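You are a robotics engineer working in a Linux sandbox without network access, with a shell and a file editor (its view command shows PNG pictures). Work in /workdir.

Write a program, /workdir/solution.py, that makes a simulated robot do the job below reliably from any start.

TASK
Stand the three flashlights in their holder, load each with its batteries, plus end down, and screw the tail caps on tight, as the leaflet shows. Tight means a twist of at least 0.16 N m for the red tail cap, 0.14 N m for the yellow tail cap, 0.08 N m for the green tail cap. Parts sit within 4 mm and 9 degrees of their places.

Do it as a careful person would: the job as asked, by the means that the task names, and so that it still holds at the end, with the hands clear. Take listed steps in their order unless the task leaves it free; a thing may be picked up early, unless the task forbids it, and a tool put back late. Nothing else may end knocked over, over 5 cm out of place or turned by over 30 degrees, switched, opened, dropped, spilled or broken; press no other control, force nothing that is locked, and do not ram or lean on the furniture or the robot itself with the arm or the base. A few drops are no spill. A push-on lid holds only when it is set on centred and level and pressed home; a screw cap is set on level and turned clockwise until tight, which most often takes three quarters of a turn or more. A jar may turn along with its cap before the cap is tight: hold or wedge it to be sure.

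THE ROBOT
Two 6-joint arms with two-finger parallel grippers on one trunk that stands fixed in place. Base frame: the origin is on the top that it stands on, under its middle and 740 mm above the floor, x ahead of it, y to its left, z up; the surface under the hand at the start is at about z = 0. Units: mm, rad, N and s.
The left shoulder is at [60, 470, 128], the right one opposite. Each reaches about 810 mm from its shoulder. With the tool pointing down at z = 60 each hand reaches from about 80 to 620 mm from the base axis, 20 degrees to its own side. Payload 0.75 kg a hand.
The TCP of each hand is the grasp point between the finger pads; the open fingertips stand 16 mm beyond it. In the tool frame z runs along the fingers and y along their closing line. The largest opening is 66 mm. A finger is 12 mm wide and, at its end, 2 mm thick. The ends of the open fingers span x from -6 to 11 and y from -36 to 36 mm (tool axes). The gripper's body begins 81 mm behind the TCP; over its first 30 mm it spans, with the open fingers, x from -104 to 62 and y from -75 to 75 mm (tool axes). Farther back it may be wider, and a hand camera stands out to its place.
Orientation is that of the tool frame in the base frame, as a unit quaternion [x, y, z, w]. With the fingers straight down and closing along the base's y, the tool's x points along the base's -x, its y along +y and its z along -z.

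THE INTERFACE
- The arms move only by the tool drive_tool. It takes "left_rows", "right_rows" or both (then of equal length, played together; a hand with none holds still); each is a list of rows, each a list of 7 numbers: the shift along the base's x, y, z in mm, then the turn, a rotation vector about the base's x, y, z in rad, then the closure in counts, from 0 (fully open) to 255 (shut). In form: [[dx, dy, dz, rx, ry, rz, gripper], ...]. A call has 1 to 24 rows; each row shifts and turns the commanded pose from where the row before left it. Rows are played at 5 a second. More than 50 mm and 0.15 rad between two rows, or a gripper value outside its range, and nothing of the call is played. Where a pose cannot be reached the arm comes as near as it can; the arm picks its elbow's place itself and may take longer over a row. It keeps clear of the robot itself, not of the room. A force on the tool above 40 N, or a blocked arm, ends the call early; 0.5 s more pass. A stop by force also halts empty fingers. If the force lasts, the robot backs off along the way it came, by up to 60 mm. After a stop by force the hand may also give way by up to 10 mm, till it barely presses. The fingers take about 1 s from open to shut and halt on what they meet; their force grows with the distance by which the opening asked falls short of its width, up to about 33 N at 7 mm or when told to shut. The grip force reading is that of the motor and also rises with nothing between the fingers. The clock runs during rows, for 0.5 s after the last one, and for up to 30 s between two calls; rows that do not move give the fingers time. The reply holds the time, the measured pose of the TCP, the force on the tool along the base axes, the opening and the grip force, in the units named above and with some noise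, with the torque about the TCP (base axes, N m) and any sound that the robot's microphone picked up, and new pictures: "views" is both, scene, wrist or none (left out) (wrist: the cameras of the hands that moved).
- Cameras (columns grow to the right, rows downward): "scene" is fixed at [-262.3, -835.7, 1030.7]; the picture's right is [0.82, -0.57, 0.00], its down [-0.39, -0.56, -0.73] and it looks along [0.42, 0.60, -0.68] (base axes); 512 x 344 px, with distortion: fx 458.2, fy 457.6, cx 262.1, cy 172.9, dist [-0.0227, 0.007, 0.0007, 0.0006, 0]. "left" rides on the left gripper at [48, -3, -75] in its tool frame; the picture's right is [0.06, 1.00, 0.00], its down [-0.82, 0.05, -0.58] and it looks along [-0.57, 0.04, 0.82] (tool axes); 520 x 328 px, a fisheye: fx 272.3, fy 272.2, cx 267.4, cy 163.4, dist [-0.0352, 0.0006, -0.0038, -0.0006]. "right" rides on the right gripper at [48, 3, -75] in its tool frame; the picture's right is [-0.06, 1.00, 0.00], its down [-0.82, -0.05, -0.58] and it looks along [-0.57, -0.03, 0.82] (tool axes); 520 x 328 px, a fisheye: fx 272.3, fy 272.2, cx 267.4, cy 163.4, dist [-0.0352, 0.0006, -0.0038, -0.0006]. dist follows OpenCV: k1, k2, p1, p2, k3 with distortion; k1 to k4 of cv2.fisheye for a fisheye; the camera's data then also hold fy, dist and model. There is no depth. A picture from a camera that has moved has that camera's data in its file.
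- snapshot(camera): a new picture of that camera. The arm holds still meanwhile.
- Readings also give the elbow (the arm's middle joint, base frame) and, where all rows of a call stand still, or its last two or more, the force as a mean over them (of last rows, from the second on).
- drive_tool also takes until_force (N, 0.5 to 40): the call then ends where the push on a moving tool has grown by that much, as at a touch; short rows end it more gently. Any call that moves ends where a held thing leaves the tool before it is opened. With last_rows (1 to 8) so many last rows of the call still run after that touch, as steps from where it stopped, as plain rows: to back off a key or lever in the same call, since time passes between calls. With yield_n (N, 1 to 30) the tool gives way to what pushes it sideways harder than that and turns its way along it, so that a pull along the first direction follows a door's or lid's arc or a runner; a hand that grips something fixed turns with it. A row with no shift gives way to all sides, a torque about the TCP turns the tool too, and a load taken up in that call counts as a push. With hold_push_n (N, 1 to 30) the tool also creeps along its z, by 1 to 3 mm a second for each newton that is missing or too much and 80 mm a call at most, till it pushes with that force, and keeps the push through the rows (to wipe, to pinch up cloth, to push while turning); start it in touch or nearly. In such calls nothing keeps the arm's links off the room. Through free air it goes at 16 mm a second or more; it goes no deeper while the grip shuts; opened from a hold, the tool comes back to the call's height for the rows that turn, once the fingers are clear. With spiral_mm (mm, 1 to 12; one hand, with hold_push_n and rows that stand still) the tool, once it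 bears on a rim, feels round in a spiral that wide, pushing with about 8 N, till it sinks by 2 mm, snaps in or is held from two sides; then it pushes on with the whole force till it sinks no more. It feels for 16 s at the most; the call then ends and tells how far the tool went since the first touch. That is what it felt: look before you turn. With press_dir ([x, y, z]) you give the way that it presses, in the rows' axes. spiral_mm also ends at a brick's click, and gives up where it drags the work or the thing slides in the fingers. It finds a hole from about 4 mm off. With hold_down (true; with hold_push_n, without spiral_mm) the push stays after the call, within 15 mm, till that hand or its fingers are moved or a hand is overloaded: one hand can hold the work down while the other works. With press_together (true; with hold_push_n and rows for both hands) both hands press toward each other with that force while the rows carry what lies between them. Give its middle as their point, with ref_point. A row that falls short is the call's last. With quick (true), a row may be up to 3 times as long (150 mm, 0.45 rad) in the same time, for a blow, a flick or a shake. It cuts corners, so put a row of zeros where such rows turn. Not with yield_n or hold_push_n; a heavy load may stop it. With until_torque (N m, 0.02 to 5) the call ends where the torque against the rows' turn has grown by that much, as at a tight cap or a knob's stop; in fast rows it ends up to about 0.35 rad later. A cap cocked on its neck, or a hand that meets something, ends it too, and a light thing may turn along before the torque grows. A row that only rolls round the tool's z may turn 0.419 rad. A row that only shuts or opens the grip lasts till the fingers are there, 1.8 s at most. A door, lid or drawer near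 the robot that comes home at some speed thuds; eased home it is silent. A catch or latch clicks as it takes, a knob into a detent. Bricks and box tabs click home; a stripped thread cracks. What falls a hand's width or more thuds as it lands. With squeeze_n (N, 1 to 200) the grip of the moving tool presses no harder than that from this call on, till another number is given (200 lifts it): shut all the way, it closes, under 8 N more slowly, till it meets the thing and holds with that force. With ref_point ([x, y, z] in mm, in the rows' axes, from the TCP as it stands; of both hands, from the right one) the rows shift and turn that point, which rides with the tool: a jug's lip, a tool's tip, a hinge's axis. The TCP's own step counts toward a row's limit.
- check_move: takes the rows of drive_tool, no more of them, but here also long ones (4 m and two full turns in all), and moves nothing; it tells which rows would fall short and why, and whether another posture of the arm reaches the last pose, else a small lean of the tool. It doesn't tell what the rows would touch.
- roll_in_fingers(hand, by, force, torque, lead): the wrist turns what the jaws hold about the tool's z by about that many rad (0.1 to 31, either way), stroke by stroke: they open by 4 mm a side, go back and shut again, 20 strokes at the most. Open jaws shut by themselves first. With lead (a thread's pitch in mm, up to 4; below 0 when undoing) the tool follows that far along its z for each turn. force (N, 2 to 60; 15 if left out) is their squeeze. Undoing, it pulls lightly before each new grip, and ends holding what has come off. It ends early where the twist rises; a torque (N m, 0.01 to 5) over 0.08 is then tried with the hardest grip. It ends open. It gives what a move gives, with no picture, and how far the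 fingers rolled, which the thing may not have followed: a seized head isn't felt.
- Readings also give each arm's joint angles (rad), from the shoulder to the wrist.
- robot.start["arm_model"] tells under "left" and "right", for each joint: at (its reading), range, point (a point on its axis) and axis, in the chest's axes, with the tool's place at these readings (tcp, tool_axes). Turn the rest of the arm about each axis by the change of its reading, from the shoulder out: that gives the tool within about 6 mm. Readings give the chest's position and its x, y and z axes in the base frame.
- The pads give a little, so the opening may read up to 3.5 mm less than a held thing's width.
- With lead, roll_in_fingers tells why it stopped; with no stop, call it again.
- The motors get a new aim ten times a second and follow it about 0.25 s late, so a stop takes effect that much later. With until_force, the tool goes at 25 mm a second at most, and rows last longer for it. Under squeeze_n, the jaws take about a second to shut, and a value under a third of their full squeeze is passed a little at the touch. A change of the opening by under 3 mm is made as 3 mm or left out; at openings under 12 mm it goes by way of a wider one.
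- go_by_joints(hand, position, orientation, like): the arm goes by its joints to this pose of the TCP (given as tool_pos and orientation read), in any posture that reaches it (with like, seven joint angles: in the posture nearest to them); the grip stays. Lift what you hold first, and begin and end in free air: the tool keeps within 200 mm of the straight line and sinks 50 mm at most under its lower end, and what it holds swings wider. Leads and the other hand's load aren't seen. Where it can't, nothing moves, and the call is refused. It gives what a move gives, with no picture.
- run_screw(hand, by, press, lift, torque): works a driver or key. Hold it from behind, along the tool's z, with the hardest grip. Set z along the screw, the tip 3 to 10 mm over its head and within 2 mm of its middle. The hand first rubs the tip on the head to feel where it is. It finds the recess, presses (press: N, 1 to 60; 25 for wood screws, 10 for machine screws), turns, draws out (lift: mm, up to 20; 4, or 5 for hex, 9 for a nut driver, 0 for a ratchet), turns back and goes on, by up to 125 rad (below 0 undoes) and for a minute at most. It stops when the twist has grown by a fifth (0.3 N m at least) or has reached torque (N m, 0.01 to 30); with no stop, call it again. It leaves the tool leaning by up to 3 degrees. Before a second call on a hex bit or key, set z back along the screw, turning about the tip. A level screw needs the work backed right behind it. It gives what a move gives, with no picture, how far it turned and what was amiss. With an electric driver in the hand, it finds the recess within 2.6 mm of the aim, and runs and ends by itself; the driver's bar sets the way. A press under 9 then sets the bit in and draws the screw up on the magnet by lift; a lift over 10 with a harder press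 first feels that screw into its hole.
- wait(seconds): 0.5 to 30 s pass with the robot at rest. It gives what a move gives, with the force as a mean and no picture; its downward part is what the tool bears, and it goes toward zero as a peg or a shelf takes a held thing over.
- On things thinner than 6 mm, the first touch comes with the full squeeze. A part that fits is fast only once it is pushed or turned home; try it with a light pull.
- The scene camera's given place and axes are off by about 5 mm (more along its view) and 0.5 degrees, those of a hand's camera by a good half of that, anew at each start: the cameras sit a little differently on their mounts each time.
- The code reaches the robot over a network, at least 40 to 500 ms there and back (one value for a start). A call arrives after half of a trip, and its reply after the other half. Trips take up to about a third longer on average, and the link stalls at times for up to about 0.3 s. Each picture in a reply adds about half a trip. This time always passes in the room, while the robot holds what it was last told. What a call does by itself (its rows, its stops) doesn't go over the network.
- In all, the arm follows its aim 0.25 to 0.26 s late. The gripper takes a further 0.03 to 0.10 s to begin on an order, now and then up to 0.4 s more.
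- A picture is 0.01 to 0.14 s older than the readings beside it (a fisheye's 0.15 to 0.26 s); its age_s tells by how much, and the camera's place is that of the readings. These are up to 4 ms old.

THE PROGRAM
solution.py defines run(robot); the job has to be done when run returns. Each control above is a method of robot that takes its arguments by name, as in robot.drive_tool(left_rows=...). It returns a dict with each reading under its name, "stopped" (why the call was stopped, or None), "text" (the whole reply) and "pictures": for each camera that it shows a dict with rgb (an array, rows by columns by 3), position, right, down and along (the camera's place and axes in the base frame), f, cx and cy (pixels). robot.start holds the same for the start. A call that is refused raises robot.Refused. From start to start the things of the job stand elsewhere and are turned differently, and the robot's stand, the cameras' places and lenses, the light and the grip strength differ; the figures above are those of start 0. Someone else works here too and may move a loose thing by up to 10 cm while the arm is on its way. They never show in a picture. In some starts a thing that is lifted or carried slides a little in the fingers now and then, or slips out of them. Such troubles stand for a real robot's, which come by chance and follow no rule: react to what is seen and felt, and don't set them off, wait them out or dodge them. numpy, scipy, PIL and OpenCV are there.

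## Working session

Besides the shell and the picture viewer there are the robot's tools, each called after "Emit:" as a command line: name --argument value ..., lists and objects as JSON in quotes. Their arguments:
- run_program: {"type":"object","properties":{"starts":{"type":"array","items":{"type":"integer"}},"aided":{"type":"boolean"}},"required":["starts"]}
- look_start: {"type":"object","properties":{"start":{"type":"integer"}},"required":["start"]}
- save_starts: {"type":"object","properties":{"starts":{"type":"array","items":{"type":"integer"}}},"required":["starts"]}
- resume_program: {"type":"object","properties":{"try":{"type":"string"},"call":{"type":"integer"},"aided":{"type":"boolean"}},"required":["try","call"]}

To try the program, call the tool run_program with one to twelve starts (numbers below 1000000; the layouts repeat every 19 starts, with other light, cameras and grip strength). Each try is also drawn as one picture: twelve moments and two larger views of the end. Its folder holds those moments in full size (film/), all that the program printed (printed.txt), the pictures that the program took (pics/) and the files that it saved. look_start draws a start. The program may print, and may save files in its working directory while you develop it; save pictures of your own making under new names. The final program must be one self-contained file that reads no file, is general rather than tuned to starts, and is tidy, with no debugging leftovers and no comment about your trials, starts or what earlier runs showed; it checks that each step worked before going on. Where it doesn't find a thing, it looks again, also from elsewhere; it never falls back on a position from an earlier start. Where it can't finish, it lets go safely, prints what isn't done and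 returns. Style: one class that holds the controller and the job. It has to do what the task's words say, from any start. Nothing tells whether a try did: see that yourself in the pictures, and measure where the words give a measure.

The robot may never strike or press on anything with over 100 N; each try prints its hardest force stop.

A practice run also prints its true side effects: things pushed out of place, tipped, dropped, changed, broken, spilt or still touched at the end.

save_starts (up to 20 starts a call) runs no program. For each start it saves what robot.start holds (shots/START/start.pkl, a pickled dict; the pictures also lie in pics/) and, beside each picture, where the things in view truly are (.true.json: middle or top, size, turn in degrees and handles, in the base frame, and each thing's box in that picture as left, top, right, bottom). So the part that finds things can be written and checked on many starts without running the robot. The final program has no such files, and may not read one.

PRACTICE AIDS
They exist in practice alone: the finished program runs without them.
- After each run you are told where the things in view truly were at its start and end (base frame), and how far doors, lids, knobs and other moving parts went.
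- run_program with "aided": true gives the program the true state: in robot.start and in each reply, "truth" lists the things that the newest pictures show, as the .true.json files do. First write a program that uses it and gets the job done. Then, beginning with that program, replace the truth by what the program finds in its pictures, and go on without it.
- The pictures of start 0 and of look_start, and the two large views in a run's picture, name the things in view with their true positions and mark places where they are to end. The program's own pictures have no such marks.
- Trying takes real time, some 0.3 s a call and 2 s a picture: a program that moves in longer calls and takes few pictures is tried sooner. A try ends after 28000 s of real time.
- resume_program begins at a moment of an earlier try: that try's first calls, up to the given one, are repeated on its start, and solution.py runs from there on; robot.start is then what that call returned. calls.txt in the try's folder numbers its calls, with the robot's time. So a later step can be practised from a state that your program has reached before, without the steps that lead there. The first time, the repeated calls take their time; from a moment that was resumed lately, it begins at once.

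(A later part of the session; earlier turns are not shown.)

```bash
cd /workdir && ls . src dev runs | head -120 && wc -l src/*.py dev/*.py && cat src/a_head.py src/b_geom.py src/c_arm.py
```

```text
.:
dev
pics
runs
shots
solution.py
src
start0
v

dev:
arm.py
base.py
bench.py
build.py
c1.py
c2.py
cal.pkl
calls.py
caps.py
cases_015_start2.pkl
cases_015_start7.pkl
cases_015_start9.pkl
cover.py
dv.py
e1.py
e2.py
e3.py
e4.py
e5.py
e6.py
e7.py
ed.py
f1.py
f2.py
f3.py
f4.py
fake.py
grab.py
h1.py
h2.py
h3.py
h4.py
head.py
j1.py
j2.py
lay.py
lib.py
m1.py
m2.py
m3.py
m4.py
m5.py
m6.py
m7.py
m8.py
ov.py
plot.py
rec.py
rp.py
rq.py
rr.py
sheet.py
sv.py
t1.py
t2.py
t3.py
t4.py
t5.py
t6.py
t7.py
t8.py
t9.py
vis.py
x1.py
x2.py
x3.py
x4.py

runs:
002_start1
003_start0
004_start0
005_start0
006_start0
007_start10
007_start5
007_start8
008_start5
009_start10
010_start12
010_start3
011_start12
011_start3
012_start1
012_start2
013_start19
013_start20
013_start21
013_start22
013_start25
013_start27
013_start29
013_start32
013_start34
013_start36
014_start7
014_start9
015_start2
015_start7
015_start9
016_start2
016_start7
017_start2
018_start2
018_start7
018_start9
019_start2
019_start7
019_start9
    64 src/a_head.py
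    62 src/b_geom.py
   226 src/c_arm.py
   418 src/d_vis.py
   483 src/e_job.py
    80 src/f_plan.py
   305 src/g_steps.py
   142 dev/arm.py
    89 dev/base.py
    35 dev/bench.py
     4 dev/build.py
    27 dev/c1.py
    37 dev/c2.py
    16 dev/calls.py
     9 dev/caps.py
    35 dev/cover.py
    73 dev/dv.py
    23 dev/e1.py
    24 dev/e2.py
    43 dev/e3.py
    44 dev/e4.py
    51 dev/e5.py
    26 dev/e6.py
    49 dev/e7.py
     4 dev/ed.py
    21 dev/f1.py
    29 dev/f2.py
    20 dev/f3.py
    42 dev/f4.py
    22 dev/fake.py
    12 dev/grab.py
    13 dev/h1.py
    10 dev/h2.py
    15 dev/h3.py
    16 dev/h4.py
     1 dev/head.py
    23 dev/j1.py
    16 dev/j2.py
    30 dev/lay.py
     9 dev/lib.py
    21 dev/m1.py
    26 dev/m2.py
    30 dev/m3.py
    20 dev/m4.py
     9 dev/m5.py
    12 dev/m6.py
    16 dev/m7.py
    34 dev/m8.py
     6 dev/ov.py
    11 dev/plot.py
    78 dev/rec.py
    19 dev/rp.py
    21 dev/rq.py
    19 dev/rr.py
    17 dev/sheet.py
    51 dev/sv.py
     6 dev/t1.py
    11 dev/t2.py
    17 dev/t3.py
    17 dev/t4.py
    17 dev/t5.py
    21 dev/t6.py
    37 dev/t7.py
    12 dev/t8.py
    17 dev/t9.py
   225 dev/vis.py
     8 dev/x1.py
    46 dev/x2.py
    16 dev/x3.py
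    20 dev/x4.py
  3508 total
"""Stands three flashlights in their holder, loads their cells and screws their tail caps on.

The hand cameras do the sensing. Outline models of the parts are fitted to the pictures, and one
Kalman filter keeps the poses of all parts together with the errors of the arms and camera mounts.
Lengths are in mm, angles in rad; a pose is a 4 x 4 matrix. Each loose part has its origin at the
end that goes in first, and its z axis points up once it is in place.
"""
from itertools import product

import cv2
import numpy as np
from scipy import ndimage
from scipy.sparse.csgraph import dijkstra
from scipy.spatial.transform import Rotation


class Bag:
    """A record of named values."""

    def __init__(self, **values):
        self.__dict__.update(values)


HANDS = ("left", "right")
UP = np.array([0.0, 0, 1])

RED, YELLOW, GREEN, BLUE, BLACK, SLATE, PALE, OTHER = range(8)
KITS = [
    Bag(name="red", colour=RED, socket=-85.5, flat=26, height=168, tube=22.2, thread=20.45, bore=17.7,
        cap=24.5, twist=0.16, cell="D", cells=2, cell_radius=16.4, cell_length=61, band=15.3),
    Bag(name="yellow", colour=YELLOW, socket=5.0, flat=22, height=196, tube=18.5, thread=16.6, bore=13.75,
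        cap=20.5, twist=0.14, cell="C", cells=3, cell_radius=12.8, cell_length=50, band=12.7),
    Bag(name="green", colour=GREEN, socket=88.5, flat=15, height=147, tube=12.6, thread=10.5, bore=7.95,
        cap=15.0, twist=0.08, cell="AA", cells=2, cell_radius=7.0, cell_length=50, band=12.3)]
PLATE_TOP, SOCKET_TOP, SOCKET_Y = 9.7, 28.0, 4.0
CAP_HEIGHT, CAP_ENTRY, THREAD_LENGTH, PITCH = 24.0, 4.0, 10.0, 1.5
REST_LIFT, RAIL_TOP = 5.2, 8.0

SHOULDER = {"left": np.array([60.0, 470, 128]), "right": np.array([60.0, -470, 128])}
UPPER_ARM, FOREARM, HAND, REACH = np.array([59.55, 0, 300]), 300.0, 199.7, 595.0
ARM_BASE = np.array([95.0, 95, 84])
TOOL_AXES = np.array([[0, 0, 1.0], [0, 1, 0], [-1, 0, 0]])
Q_LOW = np.array([-2.9, -1.72, 0.34, -2.93, 0.16, -2.95])
Q_HIGH = np.array([2.9, 1.16, 2.98, 2.93, 2.13, 2.95])
Q_WEIGHT = np.array([450, 400, 300, 170, 200, 90.0])
DEAD_BAND = np.array([[1.2, 16, 4.5, 1.5, 2.5, 0.5], [1.2, 9, 2.5, 1.5, 2.5, 0.5], [1.2, 26, 7, 1.5, 2.5, 0.5]]) / 1000
OFFSET_DOUBT = np.array([20, 8, 10, 25, 35, 25]) / 1000
DRIFT_DOUBT, DRIFT_WAY = np.array([1, 2.5, 3, 4, 5, 2]) / 1000, 200.0
MOUNT_DOUBT = np.array([3, 3, 3, 0.005, 0.005, 0.005])
MIRROR = {"left": np.ones(6), "right": np.array([-1, 1, 1, -1, 1, -1])}
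PARKED = np.array([0.1, -0.45, 1.6, 0, 1.9, 0])
SURVEY = np.array([[-0.99, -0.07, 1.32, 0, 1.39, -2.4], [-0.27, -0.07, 1.32, 0, 2.0, -2.4],
                   [-0.23, -0.31, 1.51, 0, 1.83, -1.0], [-0.64, -0.07, 1.27, 0, 2.04, 0.6],
                   [-0.53, -0.19, 1.55, 0, 1.58, 1.8], [-0.24, 0.06, 1.19, 0, 1.79, 2.4],
                   [0.79, -0.66, 1.71, 0, 1.79, 2.4]])
SIGHT, PADS = np.array([-0.29, 0, 0.957]), np.array([4, 0, 11.0])
FULL_OPENING = 66.0
FINGER = np.array([[-28.8, 7.7, -60], [-1.0, 0, 15.8], [9.1, 0.26, 16.5], [19.7, 27.0, -40]])
POLE = np.array([[*p, 26] for p in np.linspace([20, 0, 50], [-160, 0, 600], 20)] + [[10, 0, 45, 62]])
MAP_LOW, MAP_STEP, MAP_SHAPE = np.array([-200.0, -800, 0]), 10.0, (100, 160, 40)


class Mishap(Exception):
    """A step did not work out; the text tells what was found."""


# ---------------------------------------------------------------- rigid motions

def frame(R=np.eye(3), p=(0, 0, 0)):
    T = np.eye(4)
    T[:3, :3], T[:3, 3] = R, p
    return T


def shift(x, y, z):
    return frame(p=(x, y, z))


def inverse(T):
    return frame(T[:3, :3].T, -T[:3, :3].T @ T[:3, 3])


def apply(T, points):
    return points @ T[:3, :3].T + T[:3, 3]


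def nudge(d):
    """The rigid motion of a shift d[:3] and a rotation vector d[3:]."""
    return frame(cv2.Rodrigues(np.array(d[3:], float))[0], d[:3])


def rotation_vector(R):
    return Rotation.from_matrix(R).as_rotvec()


def adjoint(T):
    """Carries a small motion (shift, turn) from the frame T into its parent frame."""
    R = T[:3, :3]
    return np.block([[R, np.cross(T[:3, 3], R.T).T], [np.zeros((3, 3)), R]])


def turn(axis, angle):
    """Rotation matrices about x (0), y (1) or z (2), for one angle or many."""
    angle = np.asarray(angle, float)
    R = np.zeros(angle.shape + (3, 3))
    i, j = (axis + 1) % 3, (axis + 2) % 3
    R[..., axis, axis] = 1
    R[..., i, i] = R[..., j, j] = np.cos(angle)
    R[..., j, i], R[..., i, j] = np.sin(angle), -np.sin(angle)
    return R


def spin(angle):
    return frame(turn(2, angle))


def circle(count):
    return np.arange(count) * 2 * np.pi / count


def unit(v):
    return v / (np.linalg.norm(v, axis=-1, keepdims=True) + 1e-12)


def ramp(x, low, high):
    return np.clip((x - low) / (high - low), 0, 1)


# ---------------------------------------------------------------- arms and free space

def chain(hand, q):
    """Elbow, wrist, tool point, and the axes of base, forearm and tool, for one or many postures."""
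    q = np.asarray(q, float)
    base = turn(2, q[..., 0])
    elbow = SHOULDER[hand] + base @ turn(1, q[..., 1]) @ UPPER_ARM
    forearm = base @ turn(1, q[..., 1] + q[..., 2] - np.pi / 2) @ turn(0, q[..., 3])
    wrist = elbow + FOREARM * forearm[..., 0]
    tool = forearm @ turn(1, q[..., 4]) @ turn(0, q[..., 5]) @ TOOL_AXES
    return Bag(elbow=elbow, wrist=wrist, tcp=wrist + HAND * tool[..., 2], base=base, forearm=forearm, tool=tool)


def forward(hand, q):
    links = chain(hand, q)
    return frame(links.tool, links.tcp)


def backward(hand, T, slack=0.0):
    """The elbow-up posture that puts the tool at T, or None."""
    w = T[:3, 3] - HAND * T[:3, 2] - SHOULDER[hand]
    out, far, upper = np.hypot(w[0], w[1]), np.linalg.norm(w), np.linalg.norm(UPPER_ARM)
    if not 60 < far < upper + FOREARM:
        return None
    lean = np.arctan2(out, w[2]) - np.arccos((upper**2 + far**2 - FOREARM**2) / (2 * upper * far))
    pitch = np.arctan2(upper * np.cos(lean) - w[2], out - upper * np.sin(lean))
    swing, lift = np.arctan2(w[1], w[0]), lean - np.arctan2(UPPER_ARM[0], UPPER_ARM[2])
    M = (turn(2, swing) @ turn(1, pitch)).T @ T[:3, :3] @ TOOL_AXES.T
    q = np.array([swing, lift, pitch - lift + np.pi / 2, np.arctan2(M[1, 0], -M[2, 0]),
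                  np.arccos(np.clip(M[0, 0], -1, 1)), np.arctan2(M[0, 1], M[0, 2])])
    return q if np.all(q > Q_LOW - slack) and np.all(q < Q_HIGH + slack) else None


def joint_motions(hand, q):
    """The small motion (shift, turn) in the base frame that each joint gives the tool, as columns."""
    links = chain(hand, q)
    axes = np.array([UP, links.base[:, 1], links.base[:, 1], links.forearm[:, 0], links.forearm[:, 1], links.tool[:, 2]])
    points = np.array([SHOULDER[hand], SHOULDER[hand], links.elbow, links.wrist, links.wrist, links.wrist])
    return np.vstack([np.cross(points, axes).T, axes.T])


def aim(heading, tilt=0.0, roll=0.0):
    """Tool axes with the fingers leaning by tilt toward heading; at roll 0 the camera is behind them."""
    return turn(2, heading) @ turn(1, np.pi / 2 - tilt) @ turn(0, roll) @ TOOL_AXES


def viewpoint(point, distance, heading, tilt, roll=0.0):
    """The tool pose whose camera sees a point at this distance, just beyond the fingertips."""
    R = aim(heading, tilt, roll)
    return frame(R, point - R @ (np.array([48, 0, -75]) + distance * SIGHT))


def hand_balls(opening):
    """Balls (x, y, z, radius) in the tool frame that cover the gripper."""
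    finger = [(0, 14, 2), (8, 14, 2), (-2, 4, 4.5), (8, 4, 4.5), (-5, -12, 8), (10, -12, 8), (-11, -30, 11),
              (2, -30, 11), (16, -30, 11), (-19, -52, 14), (2, -52, 14), (24, -52, 14), (-14, -72, 13), (19, -72, 13)]
    balls = [(x, side * (opening / 2 + 0.85 * r), z, r) for x, z, r in finger for side in (-1, 1)]
    balls += [(x, y, -95, 17) for x in (-14, 14) for y in (-60, -30, 0, 30, 60)]
    return np.array(balls + [(45, -14, -96, 19), (45, 14, -96, 19), (46, 0, -77, 12), (-80, 0, -104, 31),
                             (-45, 0, -120, 24), (0, 0, -130, 38), (0, 0, -165, 35), (0, 0, -200, 37)], float)


def load_balls(thing, pose):
    """Balls that cover a part which has this pose in the tool frame."""
    r, length = thing.radius, thing.length
    balls = [(0, 0, z, min(r, length / 2)) for z in np.linspace(min(r, length / 2), max(length - r, length / 2), 6)]
    balls += [((r - 5) * np.cos(a), (r - 5) * np.sin(a), z, 5) for a in circle(6) for z in (5, length - 5)]
    balls = np.array(balls)
    return np.column_stack([apply(pose, balls[:, :3]), balls[:, 3]])


def arm_balls(hand, q, on_tool):
    """Middles (postures, balls, 3) and radii of the balls of a hand and its arm."""
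    links = chain(hand, np.atleast_2d(q))
    t = np.linspace(0, 1, 8, endpoint=False)[:, None]
    fore = links.elbow[:, None] + t * (links.wrist - links.elbow)[:, None]
    upper = links.elbow[:, None] + t[1:5] * (SHOULDER[hand] - links.elbow)[:, None]
    tool = links.tcp[:, None] + on_tool[:, :3] @ links.tool.transpose(0, 2, 1)
    return np.concatenate([tool, fore, upper], 1), np.concatenate([on_tool[:, 3], [36] * 8, [48] * 4])


def map_points():
    """The middles of the map's squares, on the table."""
    return MAP_LOW + MAP_STEP * np.moveaxis(np.indices((*MAP_SHAPE[:2], 1)), 0, -1)[:, :, 0]


def distance_field(heights):
    """The signed distance from whatever stands on the map's squares with these heights."""
    for shoulder in SHOULDER.values():
        heights = heights * (np.linalg.norm((map_points() - shoulder)[..., :2], axis=-1) > 130)
    full = np.arange(MAP_SHAPE[2]) * MAP_STEP < heights[..., None]
    return MAP_STEP * (ndimage.distance_transform_edt(~full) - ndimage.distance_transform_edt(full) + full - 0.5)


def gaps(P, world):
    """The distance of points from the nearest thing of the world."""
    cell = np.moveaxis((P - MAP_LOW) / MAP_STEP, -1, 0)
    gap = ndimage.map_coordinates(world.field, cell, order=1, mode="nearest")
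    gap = np.minimum(gap + np.maximum(cell[2] - MAP_SHAPE[2] + 1, 0) * MAP_STEP, P[..., 2] - world.floor)
    for T, half in world.blocks:
        local = np.abs(apply(inverse(T), P))
        d = (local if len(half) == 3 else np.stack([np.hypot(local[..., 0], local[..., 1]), local[..., 2]], -1)) - half
        gap = np.minimum(gap, np.linalg.norm(np.maximum(d, 0), axis=-1) + np.minimum(d.max(-1), 0))
    B = world.balls[:, :3]
    squares = (P**2).sum(-1)[..., None] - 2 * P @ B.T + (B**2).sum(1)
    return np.minimum(gap, (np.sqrt(np.maximum(squares, 0)) - world.balls[:, 3]).min(-1))


def clearance(hand, q, on_tool, world):
    """For each posture and each ball of the arm, its gap to the world and to the arm's own column."""
    P, radius = arm_balls(hand, q, on_tool)
    gap, count = gaps(P, world), len(on_tool)
    column = np.clip(P[:, :count], SHOULDER[hand] * [1, 1, 0], SHOULDER[hand] + 60 * UP)
    gap[:, :count] = np.minimum(gap[:, :count], np.linalg.norm(P[:, :count] - column, axis=-1) - 68)
    return gap - radius


def find_path(hand, start, goal, on_tool, world, rng, upright=None):
    """Postures from start to goal that keep clear of the world, or None.

    Where upright is given, that direction of the tool frame keeps pointing about upward.
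    """
    ends = np.array([start, goal])
    end_gap = clearance(hand, ends, on_tool, world)
    lifts = np.array([[0, -a, -b, 0, a + b, 0] for a in (0.1, 0.2, 0.35, 0.55, 0.8) for b in a * np.array([-0.6, 0, 0.6])])

    def fine(q, margin):
        away = np.linalg.norm((q[:, None] - ends) * Q_WEIGHT, axis=2)
        needed = np.minimum(margin, (end_gap - 1.5 + 0.15 * away[..., None]).min(1))
        good = (clearance(hand, q, on_tool, world) >= needed).all(1)
        return good if upright is None else good & (chain(hand, q).tool[:, 2] @ upright > 0.8)

    def free(a, b, margin):
        return fine(np.linspace(a, b, 2 + int(np.linalg.norm((b - a) * Q_WEIGHT) / 14)), margin).all()

    for margin, count, spread in ((36, 160, 0.8), (26, 260, 1.0), (17, 400, 1.3), (10, 500, 1.3)):
        if free(start, goal, margin):
            return ends
        t = np.clip(rng.uniform(-0.25, 1.25, (3 * count, 1)), 0, 1)
        noise = rng.normal(size=(3 * count, 6)) * [0.25, 0.3, 0.3, 0.1, 0.15, 0.4] - [0, 0.2, 0, 0, 0, 0]
        noise *= spread * rng.uniform(0.1, 1.3, (3 * count, 1))
        noise[:, 4] -= (noise[:, 1] + noise[:, 2]) * rng.uniform(0.3 if upright is None else 0.8, 1, 3 * count)
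        nodes = np.clip(np.vstack([*(ends[:, None] + lifts), start + t * (goal - start) + noise]), Q_LOW, Q_HIGH)
        nodes = np.vstack([ends, nodes[fine(nodes, margin)][:count]])
        cost = np.linalg.norm((nodes[:, None] - nodes) * Q_WEIGHT, axis=2)
        cost, checked = cost + cost**2 / 1500 + 30, set()
        for _ in range(250):
            before = dijkstra(cost, indices=0, return_predecessors=True)[1]
            route = [1]
            while route[-1] > 0:
                route.append(before[route[-1]])
            if route[-1] < 0:
                break
            for a, b in zip(route, route[1:]):
                if (a, b) not in checked and not free(nodes[a], nodes[b], margin):
                    cost[a, b] = cost[b, a] = 0
                    cost[[a, b]] *= 1.15
                    cost[:, [a, b]] *= 1.15
                    break
                checked.add((a, b))
            else:
                path, rest = [start], list(nodes[route[-2::-1]])
                while rest:
                    k = next(k for k in range(len(rest) - 1, -1, -1) if k == 0 or free(path[-1], rest[k], margin))
                    path, rest = path + [rest[k]], rest[k + 1:]
    return None


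def easing(steps):
    """Shares of a way, one for each row, that cover it in rows of 1 / steps at most and end gently."""
    n = np.arange(int(np.ceil(steps)) + 3)
    speed = np.minimum(np.minimum((n + 1) / 2, 1), 0.12 * 2.2**np.minimum(n[::-1], 4))
    return np.cumsum(speed) / speed.sum()


def pace(hand, corners, step):
    """Postures along a path, one for each row, at most step mm apart and slower at its corners."""
    rows = []
    for a, b in zip(corners, corners[1:]):
        fine = np.linspace(a, b, 60)
        links = chain(hand, fine)
        turned = np.linalg.norm(np.diff(links.tool, axis=0), axis=(1, 2)) / np.sqrt(2)
        moved = np.maximum(np.linalg.norm(np.diff(links.tcp, axis=0), axis=1), np.abs(b - a).max() / 59 * 200)
        way = np.concatenate([[0], np.cumsum(np.maximum(moved / step, turned / (step * 0.003)) + 1e-9)])
        t = np.interp(easing(way[-1]) * way[-1], way, np.linspace(0, 1, 60))
        rows += list(a + t[:, None] * (b - a))
    return rows


def grasp_pose(thing, tilt, roll=0.0):
    """The tool's pose in a thing's frame, the fingers leaning by tilt from the way that it goes in."""
    if thing.kind == "light":
        height, pad = thing.length - 32 if tilt < 0.7 else max(thing.length / 2, 78), 6.0 if tilt > 0.7 else 10.0
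    elif thing.kind == "cap":
        height, pad = 13.0, 10.0
    else:
        above_rails = REST_LIFT + thing.radius - RAIL_TOP - 1.4
        height, pad = 0.22 * thing.length + 17, max(9, 16 - (above_rails - 5 * abs(np.cos(tilt))) / max(np.sin(tilt), 0.8))
    R = aim(0, tilt, roll)
    return frame(R, UP * height - R @ [0 if thing.kind == "cap" and tilt == 0 else 4, 0, pad])


def grip_width(thing):
    return 2 * (thing.kit.tube if thing.kind == "light" else thing.radius)


def open_width(thing):
    return min(grip_width(thing) + (17 if thing.kind == "cell" else 24), FULL_OPENING)


def rate(hand, poses, lifts, on_tool, world):
    """For each tool pose, how awkward it is to hold it at these heights above it; infinite if impossible."""
    costs = np.full(len(poses), np.inf)
    postures = [[backward(hand, shift(0, 0, z) @ T) for z in lifts] for T in poses]
    reached = [n for n, some in enumerate(postures) if all(q is not None for q in some)]
    if reached:
        q = np.array([postures[n] for n in reached])
        gap = clearance(hand, q.reshape(-1, 6), on_tool, world).reshape(len(q), -1)
        crowded = np.sort(ramp(gap, 35, 0)**3, axis=1)[:, -6:].sum(1)
        limits = (ramp(np.minimum(q - Q_LOW, Q_HIGH - q) / [0.3, 0.2, 0.25, 0.5, 0.5, 0.5], 1, 0)**2).sum(2).max(1)
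        twisted = np.ptp(q, axis=1).max(1)**2 + 0.05 * q[:, 0, 5]**2 + 0.1 * q[:, 0, 3]**2
        costs[reached] = np.where(gap.min(1) > 2.5, crowded + 2 * limits + twisted, np.inf)
    return costs
```

```bash
cd /workdir && cat src/e_job.py
```

```text
# ---------------------------------------------------------------- controller and job

class FlashlightJob:
    """Controls the two arms and does the job.

    Arms, cameras and things form a tree: each camera and thing has its pose in a parent's frame
    (None is the base), and a slot in the filter's covariance for the error of that pose.
    """

    def __init__(self, robot):
        self.robot, self.reading, self.rng = robot, robot.start, np.random.default_rng(0)
        self.things, self.arms = make_things(), []
        self.holder, self.setbacks = self.things[0], 0
        for n, hand in enumerate(HANDS):
            tool = self.read_tool(hand)
            arm = Bag(kind="arm", hand=hand, q=backward(hand, tool, 0.5), error=np.zeros(12), command=tool, grip=0,
                      bias=np.zeros(6), free_bias=np.zeros(6), side=np.zeros(6), band=DEAD_BAND[0], slot=slice(18 * n, 18 * n + 12))
            mount = inverse(tool) @ read_picture(robot.start["pictures"][hand]).pose
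            arm.camera = Bag(kind="camera", parent=arm, pose=mount, slot=slice(18 * n + 12, 18 * n + 18))
            self.arms.append(arm)
        doubts = [OFFSET_DOUBT, DRIFT_DOUBT, MOUNT_DOUBT] * 2 + [np.zeros(6)] * len(self.things)
        self.cov = np.diag(np.concatenate(doubts)**2)
        self.field = distance_field(np.clip(2.2 * (map_points()[..., 0] - 380), 200, 280))

    # ------------------------------------------------------------ the filter

    def posture(self, arm):
        """The arm's true joint angles, as far as they are known."""
        return arm.q + arm.error[:6] + arm.error[6:]

    def pose(self, node):
        """The pose of a tool, a camera or a thing in the base frame."""
        if node is None:
            return np.eye(4)
        return forward(node.hand, self.posture(node)) if node.kind == "arm" else self.pose(node.parent) @ node.pose

    def motions(self, node):
        """The small motion in the base frame that each of the filter's errors gives a node."""
        H = np.zeros((6, len(self.cov)))
        if node is not None and node.kind == "arm":
            H[:, node.slot] = np.tile(joint_motions(node.hand, self.posture(node)), 2)
        elif node is not None:
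            H = self.motions(node.parent)
            H[:, node.slot] = adjoint(self.pose(node))
        return H

    def relative(self, node, base):
        """A node's pose in the frame of base, and how the filter's errors move it there (own axes)."""
        T = self.pose(node)
        return inverse(self.pose(base)) @ T, adjoint(inverse(T)) @ (self.motions(node) - self.motions(base))

    def correct(self, H, info, pull):
        """The Kalman update for a measured small motion, given in information form."""
        gain = self.cov @ H.T @ np.linalg.inv(np.eye(6) + info @ H @ self.cov @ H.T)
        change, cov = gain @ pull, self.cov - gain @ info @ H @ self.cov
        self.cov = (cov + cov.T) / 2
        for arm in self.arms:
            arm.error += change[arm.slot]
        for node in [arm.camera for arm in self.arms] + self.known():
            node.pose = node.pose @ nudge(change[node.slot])

    def constrain(self, thing, base, pose, spread):
        """Tells the filter that a thing has this pose in the frame of base, with this covariance."""
        T, H = self.relative(thing, base)
        step, info = inverse(T) @ pose, np.linalg.inv(spread)
        self.correct(H, info, info @ np.concatenate([step[:3, 3], rotation_vector(step[:3, :3])]))

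    def attach(self, thing, parent):
        """From now on a thing moves with this parent."""
        pose, H = self.relative(thing, parent)
        A = np.eye(len(self.cov))
        A[thing.slot] = H
        thing.parent, thing.pose, self.cov = parent, pose, A @ self.cov @ A.T

    def assume(self, thing, parent, pose, spread):
        """Forgets what was known of a thing's pose and sets a new one."""
        self.cov[thing.slot], self.cov[:, thing.slot] = 0, 0
        thing.parent, thing.pose, self.cov[thing.slot, thing.slot] = parent, pose, spread

    def set_joints(self, arm, q):
        """Takes new joint readings; the part of the arm's error that depends on its posture fades."""
        keep = np.exp(-np.linalg.norm((q - arm.q) * Q_WEIGHT) / DRIFT_WAY)
        drift = slice(arm.slot.start + 6, arm.slot.stop)
        arm.q, arm.error[6:] = q, keep * arm.error[6:]
        self.cov[drift] *= keep
        self.cov[:, drift] *= keep
        self.cov[drift, drift] += np.diag(DRIFT_DOUBT**2 * (1 - keep**2))

    def known(self):
        return [t for t in self.things if self.is_known(t)]

    def is_known(self, node):
        return node is None or node.kind == "arm" or node.pose is not None and self.is_known(node.parent)

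    def other(self, arm):
        return self.arms[arm is self.arms[0]]

    def load(self, arm):
        """The thing in an arm's fingers, or None."""
        return next((t for t in self.things if t.parent is arm), None)

    # ------------------------------------------------------------ moving

    def read_tool(self, hand):
        return frame(Rotation.from_quat(self.reading[f"{hand}_orientation"]).as_matrix(), self.reading[f"{hand}_tool_pos"])

    def opening(self, arm):
        return self.reading[f"{arm.hand}_opening"]

    def order(self, control, **arguments):
        """Calls one of the robot's controls and takes in its readings."""
        self.reading = getattr(self.robot, control)(**arguments)
        for arm in self.arms:
            q = backward(arm.hand, self.read_tool(arm.hand), 0.5)
            self.set_joints(arm, arm.q if q is None else q)
        return self.reading

    def drive(self, arm, rows, **options):
        """Plays rows on one arm; returns why it was stopped, or None."""
        for some in np.array_split(np.arange(len(rows)), 1 + (len(rows) - 1) // 24):
            stopped = self.order("drive_tool", **{f"{arm.hand}_rows": [[*map(float, rows[i]), arm.grip] for i in some]}, **options)["stopped"]
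            if stopped:
                arm.command, arm.side = self.read_tool(arm.hand), np.zeros(6)
                return stopped
            for i in some:
                arm.command = frame(Rotation.from_rotvec(rows[i][3:]).as_matrix() @ arm.command[:3, :3], arm.command[:3, 3] + rows[i][:3])
        return None

    def play(self, arm, postures, still=1, free=True, learn=False):
        """Drives through true postures; each joint's command leads by its bias and its friction's dead band.

        free tells that the arm touches nothing at the end, learn that the way is short enough to judge the bands.
        """
        start, side, rows = arm.q, arm.side, []
        last, before, command, run = start, arm.command, backward(arm.hand, arm.command, 0.5), np.zeros(6)
        for q in np.array(postures).reshape(-1, 6) - (self.posture(arm) - arm.q):
            side, run, last = np.clip(side + (q - last) / 0.0005, -1, 1), run * (run * (q - last) >= 0) + q - last, q
            command = q + arm.bias + side * arm.band
            T = forward(arm.hand, command)
            row = np.concatenate([T[:3, 3] - before[:3, 3], rotation_vector(T[:3, :3] @ before[:3, :3].T)])
            parts = 1 + int(max(np.linalg.norm(row[:3]) / 49, np.linalg.norm(row[3:]) / 0.147))
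            rows, before = rows + [row / parts] * parts, T
        stopped = self.drive(arm, rows + [np.zeros(6)] * still)
        if stopped:
            raise Mishap(f"the {arm.hand} arm was {stopped}")
        if command is not None:
            lag, moved = command - arm.q, (arm.q - start) * side
            sure = (np.abs(side) == 1) & ((run * side > 0.04) | (moved > 0.003) & (moved < 2 * run * side + 0.02))
            side = np.where(sure, side, np.clip((lag - arm.bias) / arm.band, -1, 1))
            turned = learn & sure & (side * arm.side < -0.9) & (moved < 0.08)
            arm.band = np.clip(arm.band + turned * 0.12 * ((lag - arm.bias) * side - arm.band), *DEAD_BAND[1:])
            arm.side, arm.bias = side, lag - side * arm.band
        if free and len(postures):
            arm.free_bias = arm.bias

    def relax(self, arm):
        """Takes the command back to where the arm presses on nothing."""
        arm.bias, arm.side = arm.free_bias, np.zeros(6)
        self.play(arm, [self.posture(arm)], free=False)

    def glide(self, arm, goal, step=6.0, tip=np.zeros(3), free=True, learn=True):
        """Takes the tool to a pose, its point tip on a straight line; free tells that it touches nothing."""
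        T = self.pose(arm)
        w = rotation_vector(goal[:3, :3] @ T[:3, :3].T)
        w *= max(0, 1 - 0.006 / (np.linalg.norm(w) + 1e-9))
        a, b = apply(T, tip), apply(goal, tip)
        end, postures = backward(arm.hand, goal, 0.12), []
        bend = 0 if end is None else np.abs(end - self.posture(arm)).max()
        for t in easing(max(np.linalg.norm(b - a), 250 * np.linalg.norm(w), 170 * bend) / step):
            R = Rotation.from_rotvec(t * w).as_matrix() @ T[:3, :3]
            postures.append(backward(arm.hand, frame(R, a + t * (b - a) - R @ tip), 0.12))
        if any(q is None for q in postures):
            raise Mishap(f"the {arm.hand} arm can't reach that far")
        self.play(arm, postures, free=free, learn=free and learn)

    def trim(self, arm, goal, tip, sideways, upward):
        """A small correction of the point tip, made by the joints that friction will upset least."""
        T, q = self.pose(arm), self.posture(arm)
        scale = 1 / np.array([sideways, sideways, upward, 0.02, 0.02, 0.03])
        J = scale[:, None] * (adjoint(shift(*-apply(T, tip))) @ joint_motions(arm.hand, q))
        error = scale * np.concatenate([apply(goal, tip) - apply(T, tip), rotation_vector(goal[:3, :3] @ T[:3, :3].T)])
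        choices = []
        for used in np.array(list(product((0, 1), repeat=6))):
            A = J * used
            change = np.linalg.solve(A.T @ A + np.eye(6) / 0.06**2, A.T @ error)
            doubt = used * (0.0004 + 0.15 * np.abs(np.sign(change) - arm.side) * arm.band)
            choices.append((((A @ change - error)**2).sum() + ((J * doubt)**2).sum() + change @ change / 0.06**2, change))
        change = min(choices, key=lambda c: c[0])[1]
        self.play(arm, q + easing(np.abs(change).max() / 0.02)[:, None] * change, learn=True)

    def on_tool(self, arm):
        """Balls in the tool frame that cover the hand and what it holds."""
        thing, balls = self.load(arm), hand_balls(self.opening(arm))
        return balls if thing is None else np.vstack([balls, load_balls(thing, thing.pose)])

    def world(self, arm, ignore=(), with_other=True):
        """What an arm has to keep clear of."""
        blocks = [(self.pose(t) @ shift(0, 0, t.length / 2),
                   np.array([130, 50, t.length / 2] if t is self.holder else [t.radius, t.length / 2]))
                  for t in self.known() if t.parent is not arm and t not in ignore]
        blocks += [(shift(x + 10, y, 0), ARM_BASE) for x, y, _ in SHOULDER.values()]
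        other = self.other(arm)
        P, radius = arm_balls(other.hand, self.posture(other) if with_other else PARKED * MIRROR[other.hand], self.on_tool(other))
        return Bag(field=self.field, floor=0.0, blocks=blocks, balls=np.vstack([POLE, np.column_stack([P[0], radius + 10])]))

    def try_travel(self, arm, goal):
        """Takes an arm through free air to a posture; False if no way is free."""
        thing, world, on_tool = self.load(arm), self.world(arm), self.on_tool(arm)
        alone = clearance(arm.hand, goal, on_tool, self.world(arm, with_other=False))
        if (clearance(arm.hand, goal, on_tool, world) < np.minimum(alone, 30) - 1).any():
            return False
        upright = thing is not None and thing.kind == "light" and self.pose(thing)[2, 2] > 0.9
        path = find_path(arm.hand, self.posture(arm), goal, on_tool, world, self.rng, thing.pose[:3, 2] if upright else None)
        if path is None:
            return False
        self.play(arm, pace(arm.hand, path, 26 if thing else 38))
        return True

    def travel(self, arm, goal):
        """Takes an arm to a posture; the other arm makes way if it has to."""
        if not self.try_travel(arm, goal):
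            self.park(self.other(arm))
            if not self.try_travel(arm, goal):
                raise Mishap(f"no free way was found for the {arm.hand} arm")

    def park(self, arm):
        """Takes an arm back to its own side; False if no way is free."""
        home = PARKED * MIRROR[arm.hand]
        return np.abs(self.posture(arm) - home).max() < 0.1 or self.try_travel(arm, home)

    def rise(self, arm, height, step=15.0):
        """Lifts the tool point straight up by this much, or as far as the arm reaches; an empty hand may lean for it."""
        T = self.pose(arm)
        across = unit(np.cross(T[:3, 3] - SHOULDER[arm.hand], UP))
        goals = [frame(Rotation.from_rotvec(lean * across).as_matrix() @ T[:3, :3], T[:3, 3] + z * UP)
                 for z in np.arange(height, 0, -5.0) for lean in ((0,) if self.load(arm) else (0, 0.08, 0.16, 0.25))]
        goal = next((T for T in goals if backward(arm.hand, T) is not None), None)
        if goal is not None:
            self.glide(arm, goal, step, learn=False)

    # ------------------------------------------------------------ seeing

    def snap(self, arm):
        view = read_picture(self.robot.snapshot(camera=arm.hand)["pictures"][arm.hand])
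        other = self.other(arm)
        P, radius = arm_balls(other.hand, self.posture(other), self.on_tool(other))
        view.arm, view.q, view.screens = arm, arm.q, np.vstack([POLE, np.column_stack([P[0], radius])])
        view.clear = clear_of_fingers(view, arm.camera.pose, self.opening(arm))
        balls = hand_balls(self.opening(other))
        P = apply(inverse(self.pose(arm.camera)) @ self.pose(other), balls[:, :3])
        for point, uv, radius in zip(P, project(view.lens, P), balls[:, 3]):
            if point[2] > 50:
                cv2.circle(view.clear, tuple(uv.astype(int).tolist()), int(1.5 + view.lens.f[0] * radius / np.linalg.norm(point)), 0, -1)
        return view

    def bodies(self, view, skip=None):
        """The known things with their poses in a picture's camera, its arm being where it took it."""
        self.set_joints(view.arm, view.q)
        into = inverse(self.pose(view.arm.camera))
        return [(t, into @ self.pose(t)) for t in self.known() if t is not skip]

    def measure(self, view, thing, extra=0.0):
        """Fits a thing to a picture near its expected pose, with some extra covariance; or None."""
        others = self.bodies(view, thing)
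        T, H = self.relative(thing, view.arm.camera)
        spread = H @ self.cov @ H.T + extra + np.diag([1e-2] * 3 + [1e-6] * 3)
        result = fit(view, lambda pose: contour(view, thing, pose, others), T,
                     1.5 * spread + picture_doubt(thing, T, UP * thing.length / 2))
        if result is None or result.count < 12:
            return result and Bag(support=0.0, surprise=0.0)
        damp = np.linalg.inv(np.eye(6) + result.info @ picture_doubt(thing, T, result.edge.points[result.borne].mean(0)))
        info, pull = damp @ result.info, damp @ result.pull
        push = np.linalg.solve(np.eye(6) + info @ spread, pull)
        return Bag(H=H, info=info, pull=pull, support=result.support, surprise=push @ spread @ push, edge=result.edge)

    def track(self, view, thing, wanted):
        """Follows a thing in a picture: True if it is seen, False if it is gone, None if that can't be told.

        A wanted thing may have moved a little; any other serves as a landmark only where it fits well.
        """
        first = self.measure(view, thing)
        if first is None:
            return None
        if wanted and (first.support < 0.65 or first.surprise > 25):
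            extra = self.looseness(thing)
            second = self.measure(view, thing, extra)
            if second and second.surprise < 16 and second.support > max(0.55, first.support + 0.2 * (first.surprise < 25) - 0.05):
                self.cov[thing.slot, thing.slot] += extra
                self.correct(second.H, second.info, second.pull)
                return True
        if first.support > (0.48 if wanted else 0.6) and first.surprise < (25 if wanted else 16):
            self.correct(first.H, first.info, first.pull)
            return True
        share = self.share(view, thing, 0.6)
        return False if share is not None and share < 0.15 else None

    def share(self, view, thing, least=0.0):
        """How much of a thing's colour a picture shows where it should be; None if that place is hidden."""
        others = self.bodies(view, thing)
        ray = np.linspace(self.pose(view.arm.camera)[:3, 3], middle(thing, self.pose(thing)), 30)[:, None]
        if (np.linalg.norm(ray - view.screens[:, :3], axis=2) < view.screens[:, 3] + 30).any():
            return None
        return colour_share(view, thing, self.relative(thing, view.arm.camera)[0], others, least)

    def looseness(self, thing):
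        """The covariance of a small unforeseen move of a thing."""
        if thing.parent is None:
            return spread_on_table(thing, thing.pose, 8, 0.15)
        if thing.parent.kind == "arm":
            about_pads = adjoint(inverse(thing.pose) @ shift(*PADS))
            slide = np.concatenate([thing.pose[:3, 2], np.zeros(3)])
            spread = about_pads @ (np.diag(np.array([2.5, 0.2, 2.5, 0.01, 0.12, 0.01])**2) + 25 * np.outer(slide, slide)) @ about_pads.T
            return spread + np.diag([0, 0, 0, 0, 0, 0.05**2])
        return np.diag(np.array([0.6, 0.6, 2, 0.02, 0.02, 0.05])**2)

    def rest_on_table(self, thing, lift=0.0, doubt=0.4):
        """Tells the filter that a thing stands or lies on the table, in the way that it seems to."""
        pose = self.pose(thing)
        stance = min(stances(thing, True), key=lambda T: abs(T[2, 2] - pose[2, 2]))
        axis, centre = pose[:3, 2], middle(thing, pose)
        wanted = unit(axis * [1, 1, 0]) * np.hypot(*stance[:2, 2]) + UP * stance[2, 2]
        level = frame(Rotation.align_vectors(wanted, axis)[0].as_matrix() @ pose[:3, :3])
        level[:3, 3] = [*centre[:2], middle(thing, stance)[2] + lift] - middle(thing, level)
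        self.constrain(thing, None, level, spread_on_table(thing, level, 300, 3, doubt))

    def find(self, thing, views, fallen=False):
        """Looks for a thing in some pictures and, if it is there, begins to track it."""
        found, body = [], assembly(thing, [t for t in self.things if t.parent is thing])
        for view in views:
            others = self.bodies(view)
            found += [Bag(score=score, pose=pose, view=view, at=middle(thing, pose)[:2])
                      for score, pose in detect(view, self.pose(view.arm.camera), body, others, fallen)]
        for t in self.known():
            if t.parent is None and t is not self.holder and thing is not self.holder:
                found = [f for f in found if np.linalg.norm(f.at - middle(t, t.pose)[:2]) > t.radius + thing.radius - 4]
        found = [f for f in found if f.at[0] < 620]
        if not found:
            return False
        near = 18 if thing.kind == "cell" else 50
        best = max(found, key=lambda f: 2 * f.score + sum(
            max([g.score - 0.25 for g in found if g.view is view and np.linalg.norm(g.at - f.at) < near] + [0]) for view in views))
        self.set_joints(best.view.arm, best.view.q)
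        self.assume(thing, best.view.arm.camera, inverse(self.pose(best.view.arm.camera)) @ best.pose, np.zeros((6, 6)))
        first = self.measure(best.view, thing, np.diag([9.0] * 3 + [1e-3] * 3))
        self.cov[thing.slot, thing.slot] = np.diag([1e3] * 3 + [0.05, 0.05, 0.05 if thing.kind in ("holder", "light") else 1e-4])
        if first is None or first.support < 0.4:
            thing.pose = None
            return False
        self.correct(first.H, first.info, first.pull)
        self.attach(thing, None)
        for _ in range(2):
            self.rest_on_table(thing, *(() if thing.kind != "cell" else (2.5, 3.0) if fallen else (REST_LIFT, 0.6)))
        for view in views:
            if view is not best.view:
                result = self.measure(view, thing)
                if result and result.support > 0.5 and result.surprise < 25:
                    self.correct(result.H, result.info, result.pull)
        return True

    def calibrate_mount(self, arm, views):
        """Finds how the camera sits on the hand from the open fingers, which all its pictures share."""
        mine = [view for view in views if view.arm is arm]
        view = read_picture(dict(mine[0].picture, rgb=np.percentile([v.rgb for v in mine], 65, axis=0)))
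        view.clear = np.pad(np.ones(np.array(view.wood.shape) - 6, np.float32), 3)
        T, H = self.relative(arm, arm.camera)
        result = fit(view, lambda pose: finger_contour(view, pose), T, H @ self.cov @ H.T + np.eye(6) * 1e-8)
        if result and result.support > 0.5:
            damp = np.linalg.inv(np.eye(6) + result.info @ np.diag(np.array([0.3, 0.2, 0.5, 0.006, 0.006, 0.006])**2))
            self.correct(H, damp @ result.info, damp @ result.pull)

    def map_obstacles(self, views):
        """Marks as taken whatever part of the table is neither seen bare nor explained by a known thing."""
        points, self.bare = map_points(), np.zeros(MAP_SHAPE[:2], bool)
        for view in views:
            self.set_joints(view.arm, view.q)
            P = apply(inverse(self.pose(view.arm.camera)), points)
            self.bare |= (sample(bare_table(view), project(view.lens, P)) > 0.9) & (np.linalg.norm(P, axis=-1) < 720)
        taken = ~self.bare
        for t in self.known():
            d = np.abs(apply(inverse(self.pose(t)), points) - UP * t.length / 2)
            taken &= ((d[..., 0] > 165) | (d[..., 1] > 85) if t is self.holder else np.linalg.norm(d, axis=-1) > 85
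                      if t.kind == "cell" else np.hypot(d[..., 0], d[..., 1]) > t.radius + 45)
        labels = ndimage.label(ndimage.binary_closing(ndimage.binary_opening(taken, np.ones((2, 2))), np.ones((5, 5))))[0]
        taken = (labels > 0) & (np.bincount(labels.ravel())[labels] > 14)
        depth = np.cumsum(taken & (points[..., 0] > 400), axis=0) * MAP_STEP
        self.field = distance_field(taken * np.clip(50 + 2.2 * depth, 95, 280))

    def take_views(self, spots):
        """A picture from each spot (an arm and a posture) that can be reached."""
        views = []
        for arm, q in spots:
            self.park(self.other(arm))
            if self.try_travel(arm, q):
                views.append(self.snap(arm))
        return views

    def find_missing(self, views):
        """Looks in some pictures for all things whose place isn't known."""
        now = [arm.q for arm in self.arms]
        for thing in sorted(self.things, key=lambda t: ("holder", "light", "cap", "cell").index(t.kind)):
            if thing.pose is None and not thing.done:
                if not self.find(thing, views, thing.fallen) and thing.last_place is not None and not thing.fallen:
                    thing.fallen = self.find(thing, views, True)
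        for arm, q in zip(self.arms, now):
            self.set_joints(arm, q)

    def survey(self):
        """Finds all things and maps what else stands on the table."""
        for arm in self.arms:
            self.rise(arm, 290 - self.pose(arm)[2, 3])
        self.park(self.arms[0])
        views = self.take_views([(arm, q * MIRROR[arm.hand]) for arm in self.arms for q in SURVEY])
        now = [arm.q for arm in self.arms]
        for arm in self.arms:
            self.calibrate_mount(arm, views)
        self.find_missing(views)
        self.map_obstacles(views)
        for arm, q in zip(self.arms, now):
            self.set_joints(arm, q)

    def search(self, thing):
        """Looks again for a missing thing: first around its last place, then all over the table."""
        def remoteness(spot):
            camera = forward(spot[0].hand, spot[1]) @ spot[0].camera.pose
            ray = (np.array([300, 0, 0]) if thing.last_place is None else thing.last_place * [1, 1, 0]) - camera[:3, 3]
            return np.linalg.norm(ray) / 600 - unit(ray) @ unit(camera[:3, 2] + 0.2 * -camera[:3, 1]) + bool(self.load(spot[0]))

        spots = [(arm, q * MIRROR[arm.hand] + self.rng.normal(size=6) * 0.04) for arm in self.arms for q in SURVEY]
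        order, views = np.argsort([remoteness(spot) for spot in spots]), []
        for some in (order[:4], order[4:]):
            views += self.take_views([spots[n] for n in sorted(some)])
            self.find_missing(views)
            if self.is_known(thing):
                return
        raise Mishap(f"the {thing.name} is nowhere to be seen")

    def forget(self, thing):
        thing.last_place, thing.parent, thing.pose = middle(thing, self.pose(thing)), None, None
        thing.fallen |= thing.kind == "cell"

    def follow(self, view, wanted=()):
        """Follows the near things in a picture, the wanted ones last; returns those that it shows."""
        eye, seen = self.pose(view.arm.camera)[:3, 3], []
        near = [t for t in self.known() if np.linalg.norm(middle(t, self.pose(t)) - eye) < 480]
        for thing in sorted(near, key=lambda t: t in wanted):
            found = self.is_known(thing) and self.track(view, thing, thing in wanted)
            if found:
                seen.append(thing)
            elif found is False and self.is_known(thing) and thing.parent is None:
                self.forget(thing)
        return seen

    def look(self, arms, *wanted):
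        """Takes a picture with each of these arms; each wanted thing has to be seen in one of them."""
        views, seen = [], []
        for arm in arms:
            views.append(self.snap(arm))
            seen += self.follow(views[-1], wanted)
        for thing in wanted:
            if thing not in seen or not self.is_known(thing):
                root = self.holder if thing.parent is self.holder else thing
                if root.parent is None and root.pose is not None:
                    self.forget(root)
                raise Mishap(f"the {thing.name} is not seen where it was expected")
        return views

    def watch(self, arm, point, blind):
        """Brings an idle arm's camera to see a point across the direction blind; False if it can't get there."""
        poses = [viewpoint(point, *where) for where in product((190, 240, 300, 380), circle(24), (0.5, 0.75, 1.0))]
        q = np.array([self.posture(arm)] + [q for q in (backward(arm.hand, T, -0.12) for T in poses) if q is not None])
        links, world = chain(arm.hand, q), self.world(arm)
        sight = point - links.tcp - links.tool @ arm.camera.pose[:3, 3]
        ray, far = unit(sight), np.linalg.norm(sight, axis=1)
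        hidden = gaps(point - np.linspace(70, 180, 12)[:, None, None] * ray, world).min(0)
        aside = np.linalg.norm(np.einsum("nij,ni->nj", links.tool, ray) - SIGHT, axis=1)
        room = clearance(arm.hand, q, self.on_tool(arm), world).min(1)
        costs = (4 * (unit(ray[:, :2]) @ unit(blind[:2]))**2 + (far / 300)**2 + 3 * (ray[:, 2] + 0.4)**2 + 2 * ramp(room, 70, 30)
                 + 3 * ramp(hidden, 25, 0) + 0.1 * q[:, 3]**2 + 0.05 * q[:, 5]**2 + 0.4 * (np.arange(len(q)) > 0)
                 + 0.5 * self.setbacks * self.rng.uniform(size=len(q)))
        costs[(room < 30) | (aside > 0.2) | (far > 400)] = np.inf
        return any(n == 0 or self.try_travel(arm, q[n]) for n in np.argsort(costs)[:4] if np.isfinite(costs[n]))
```

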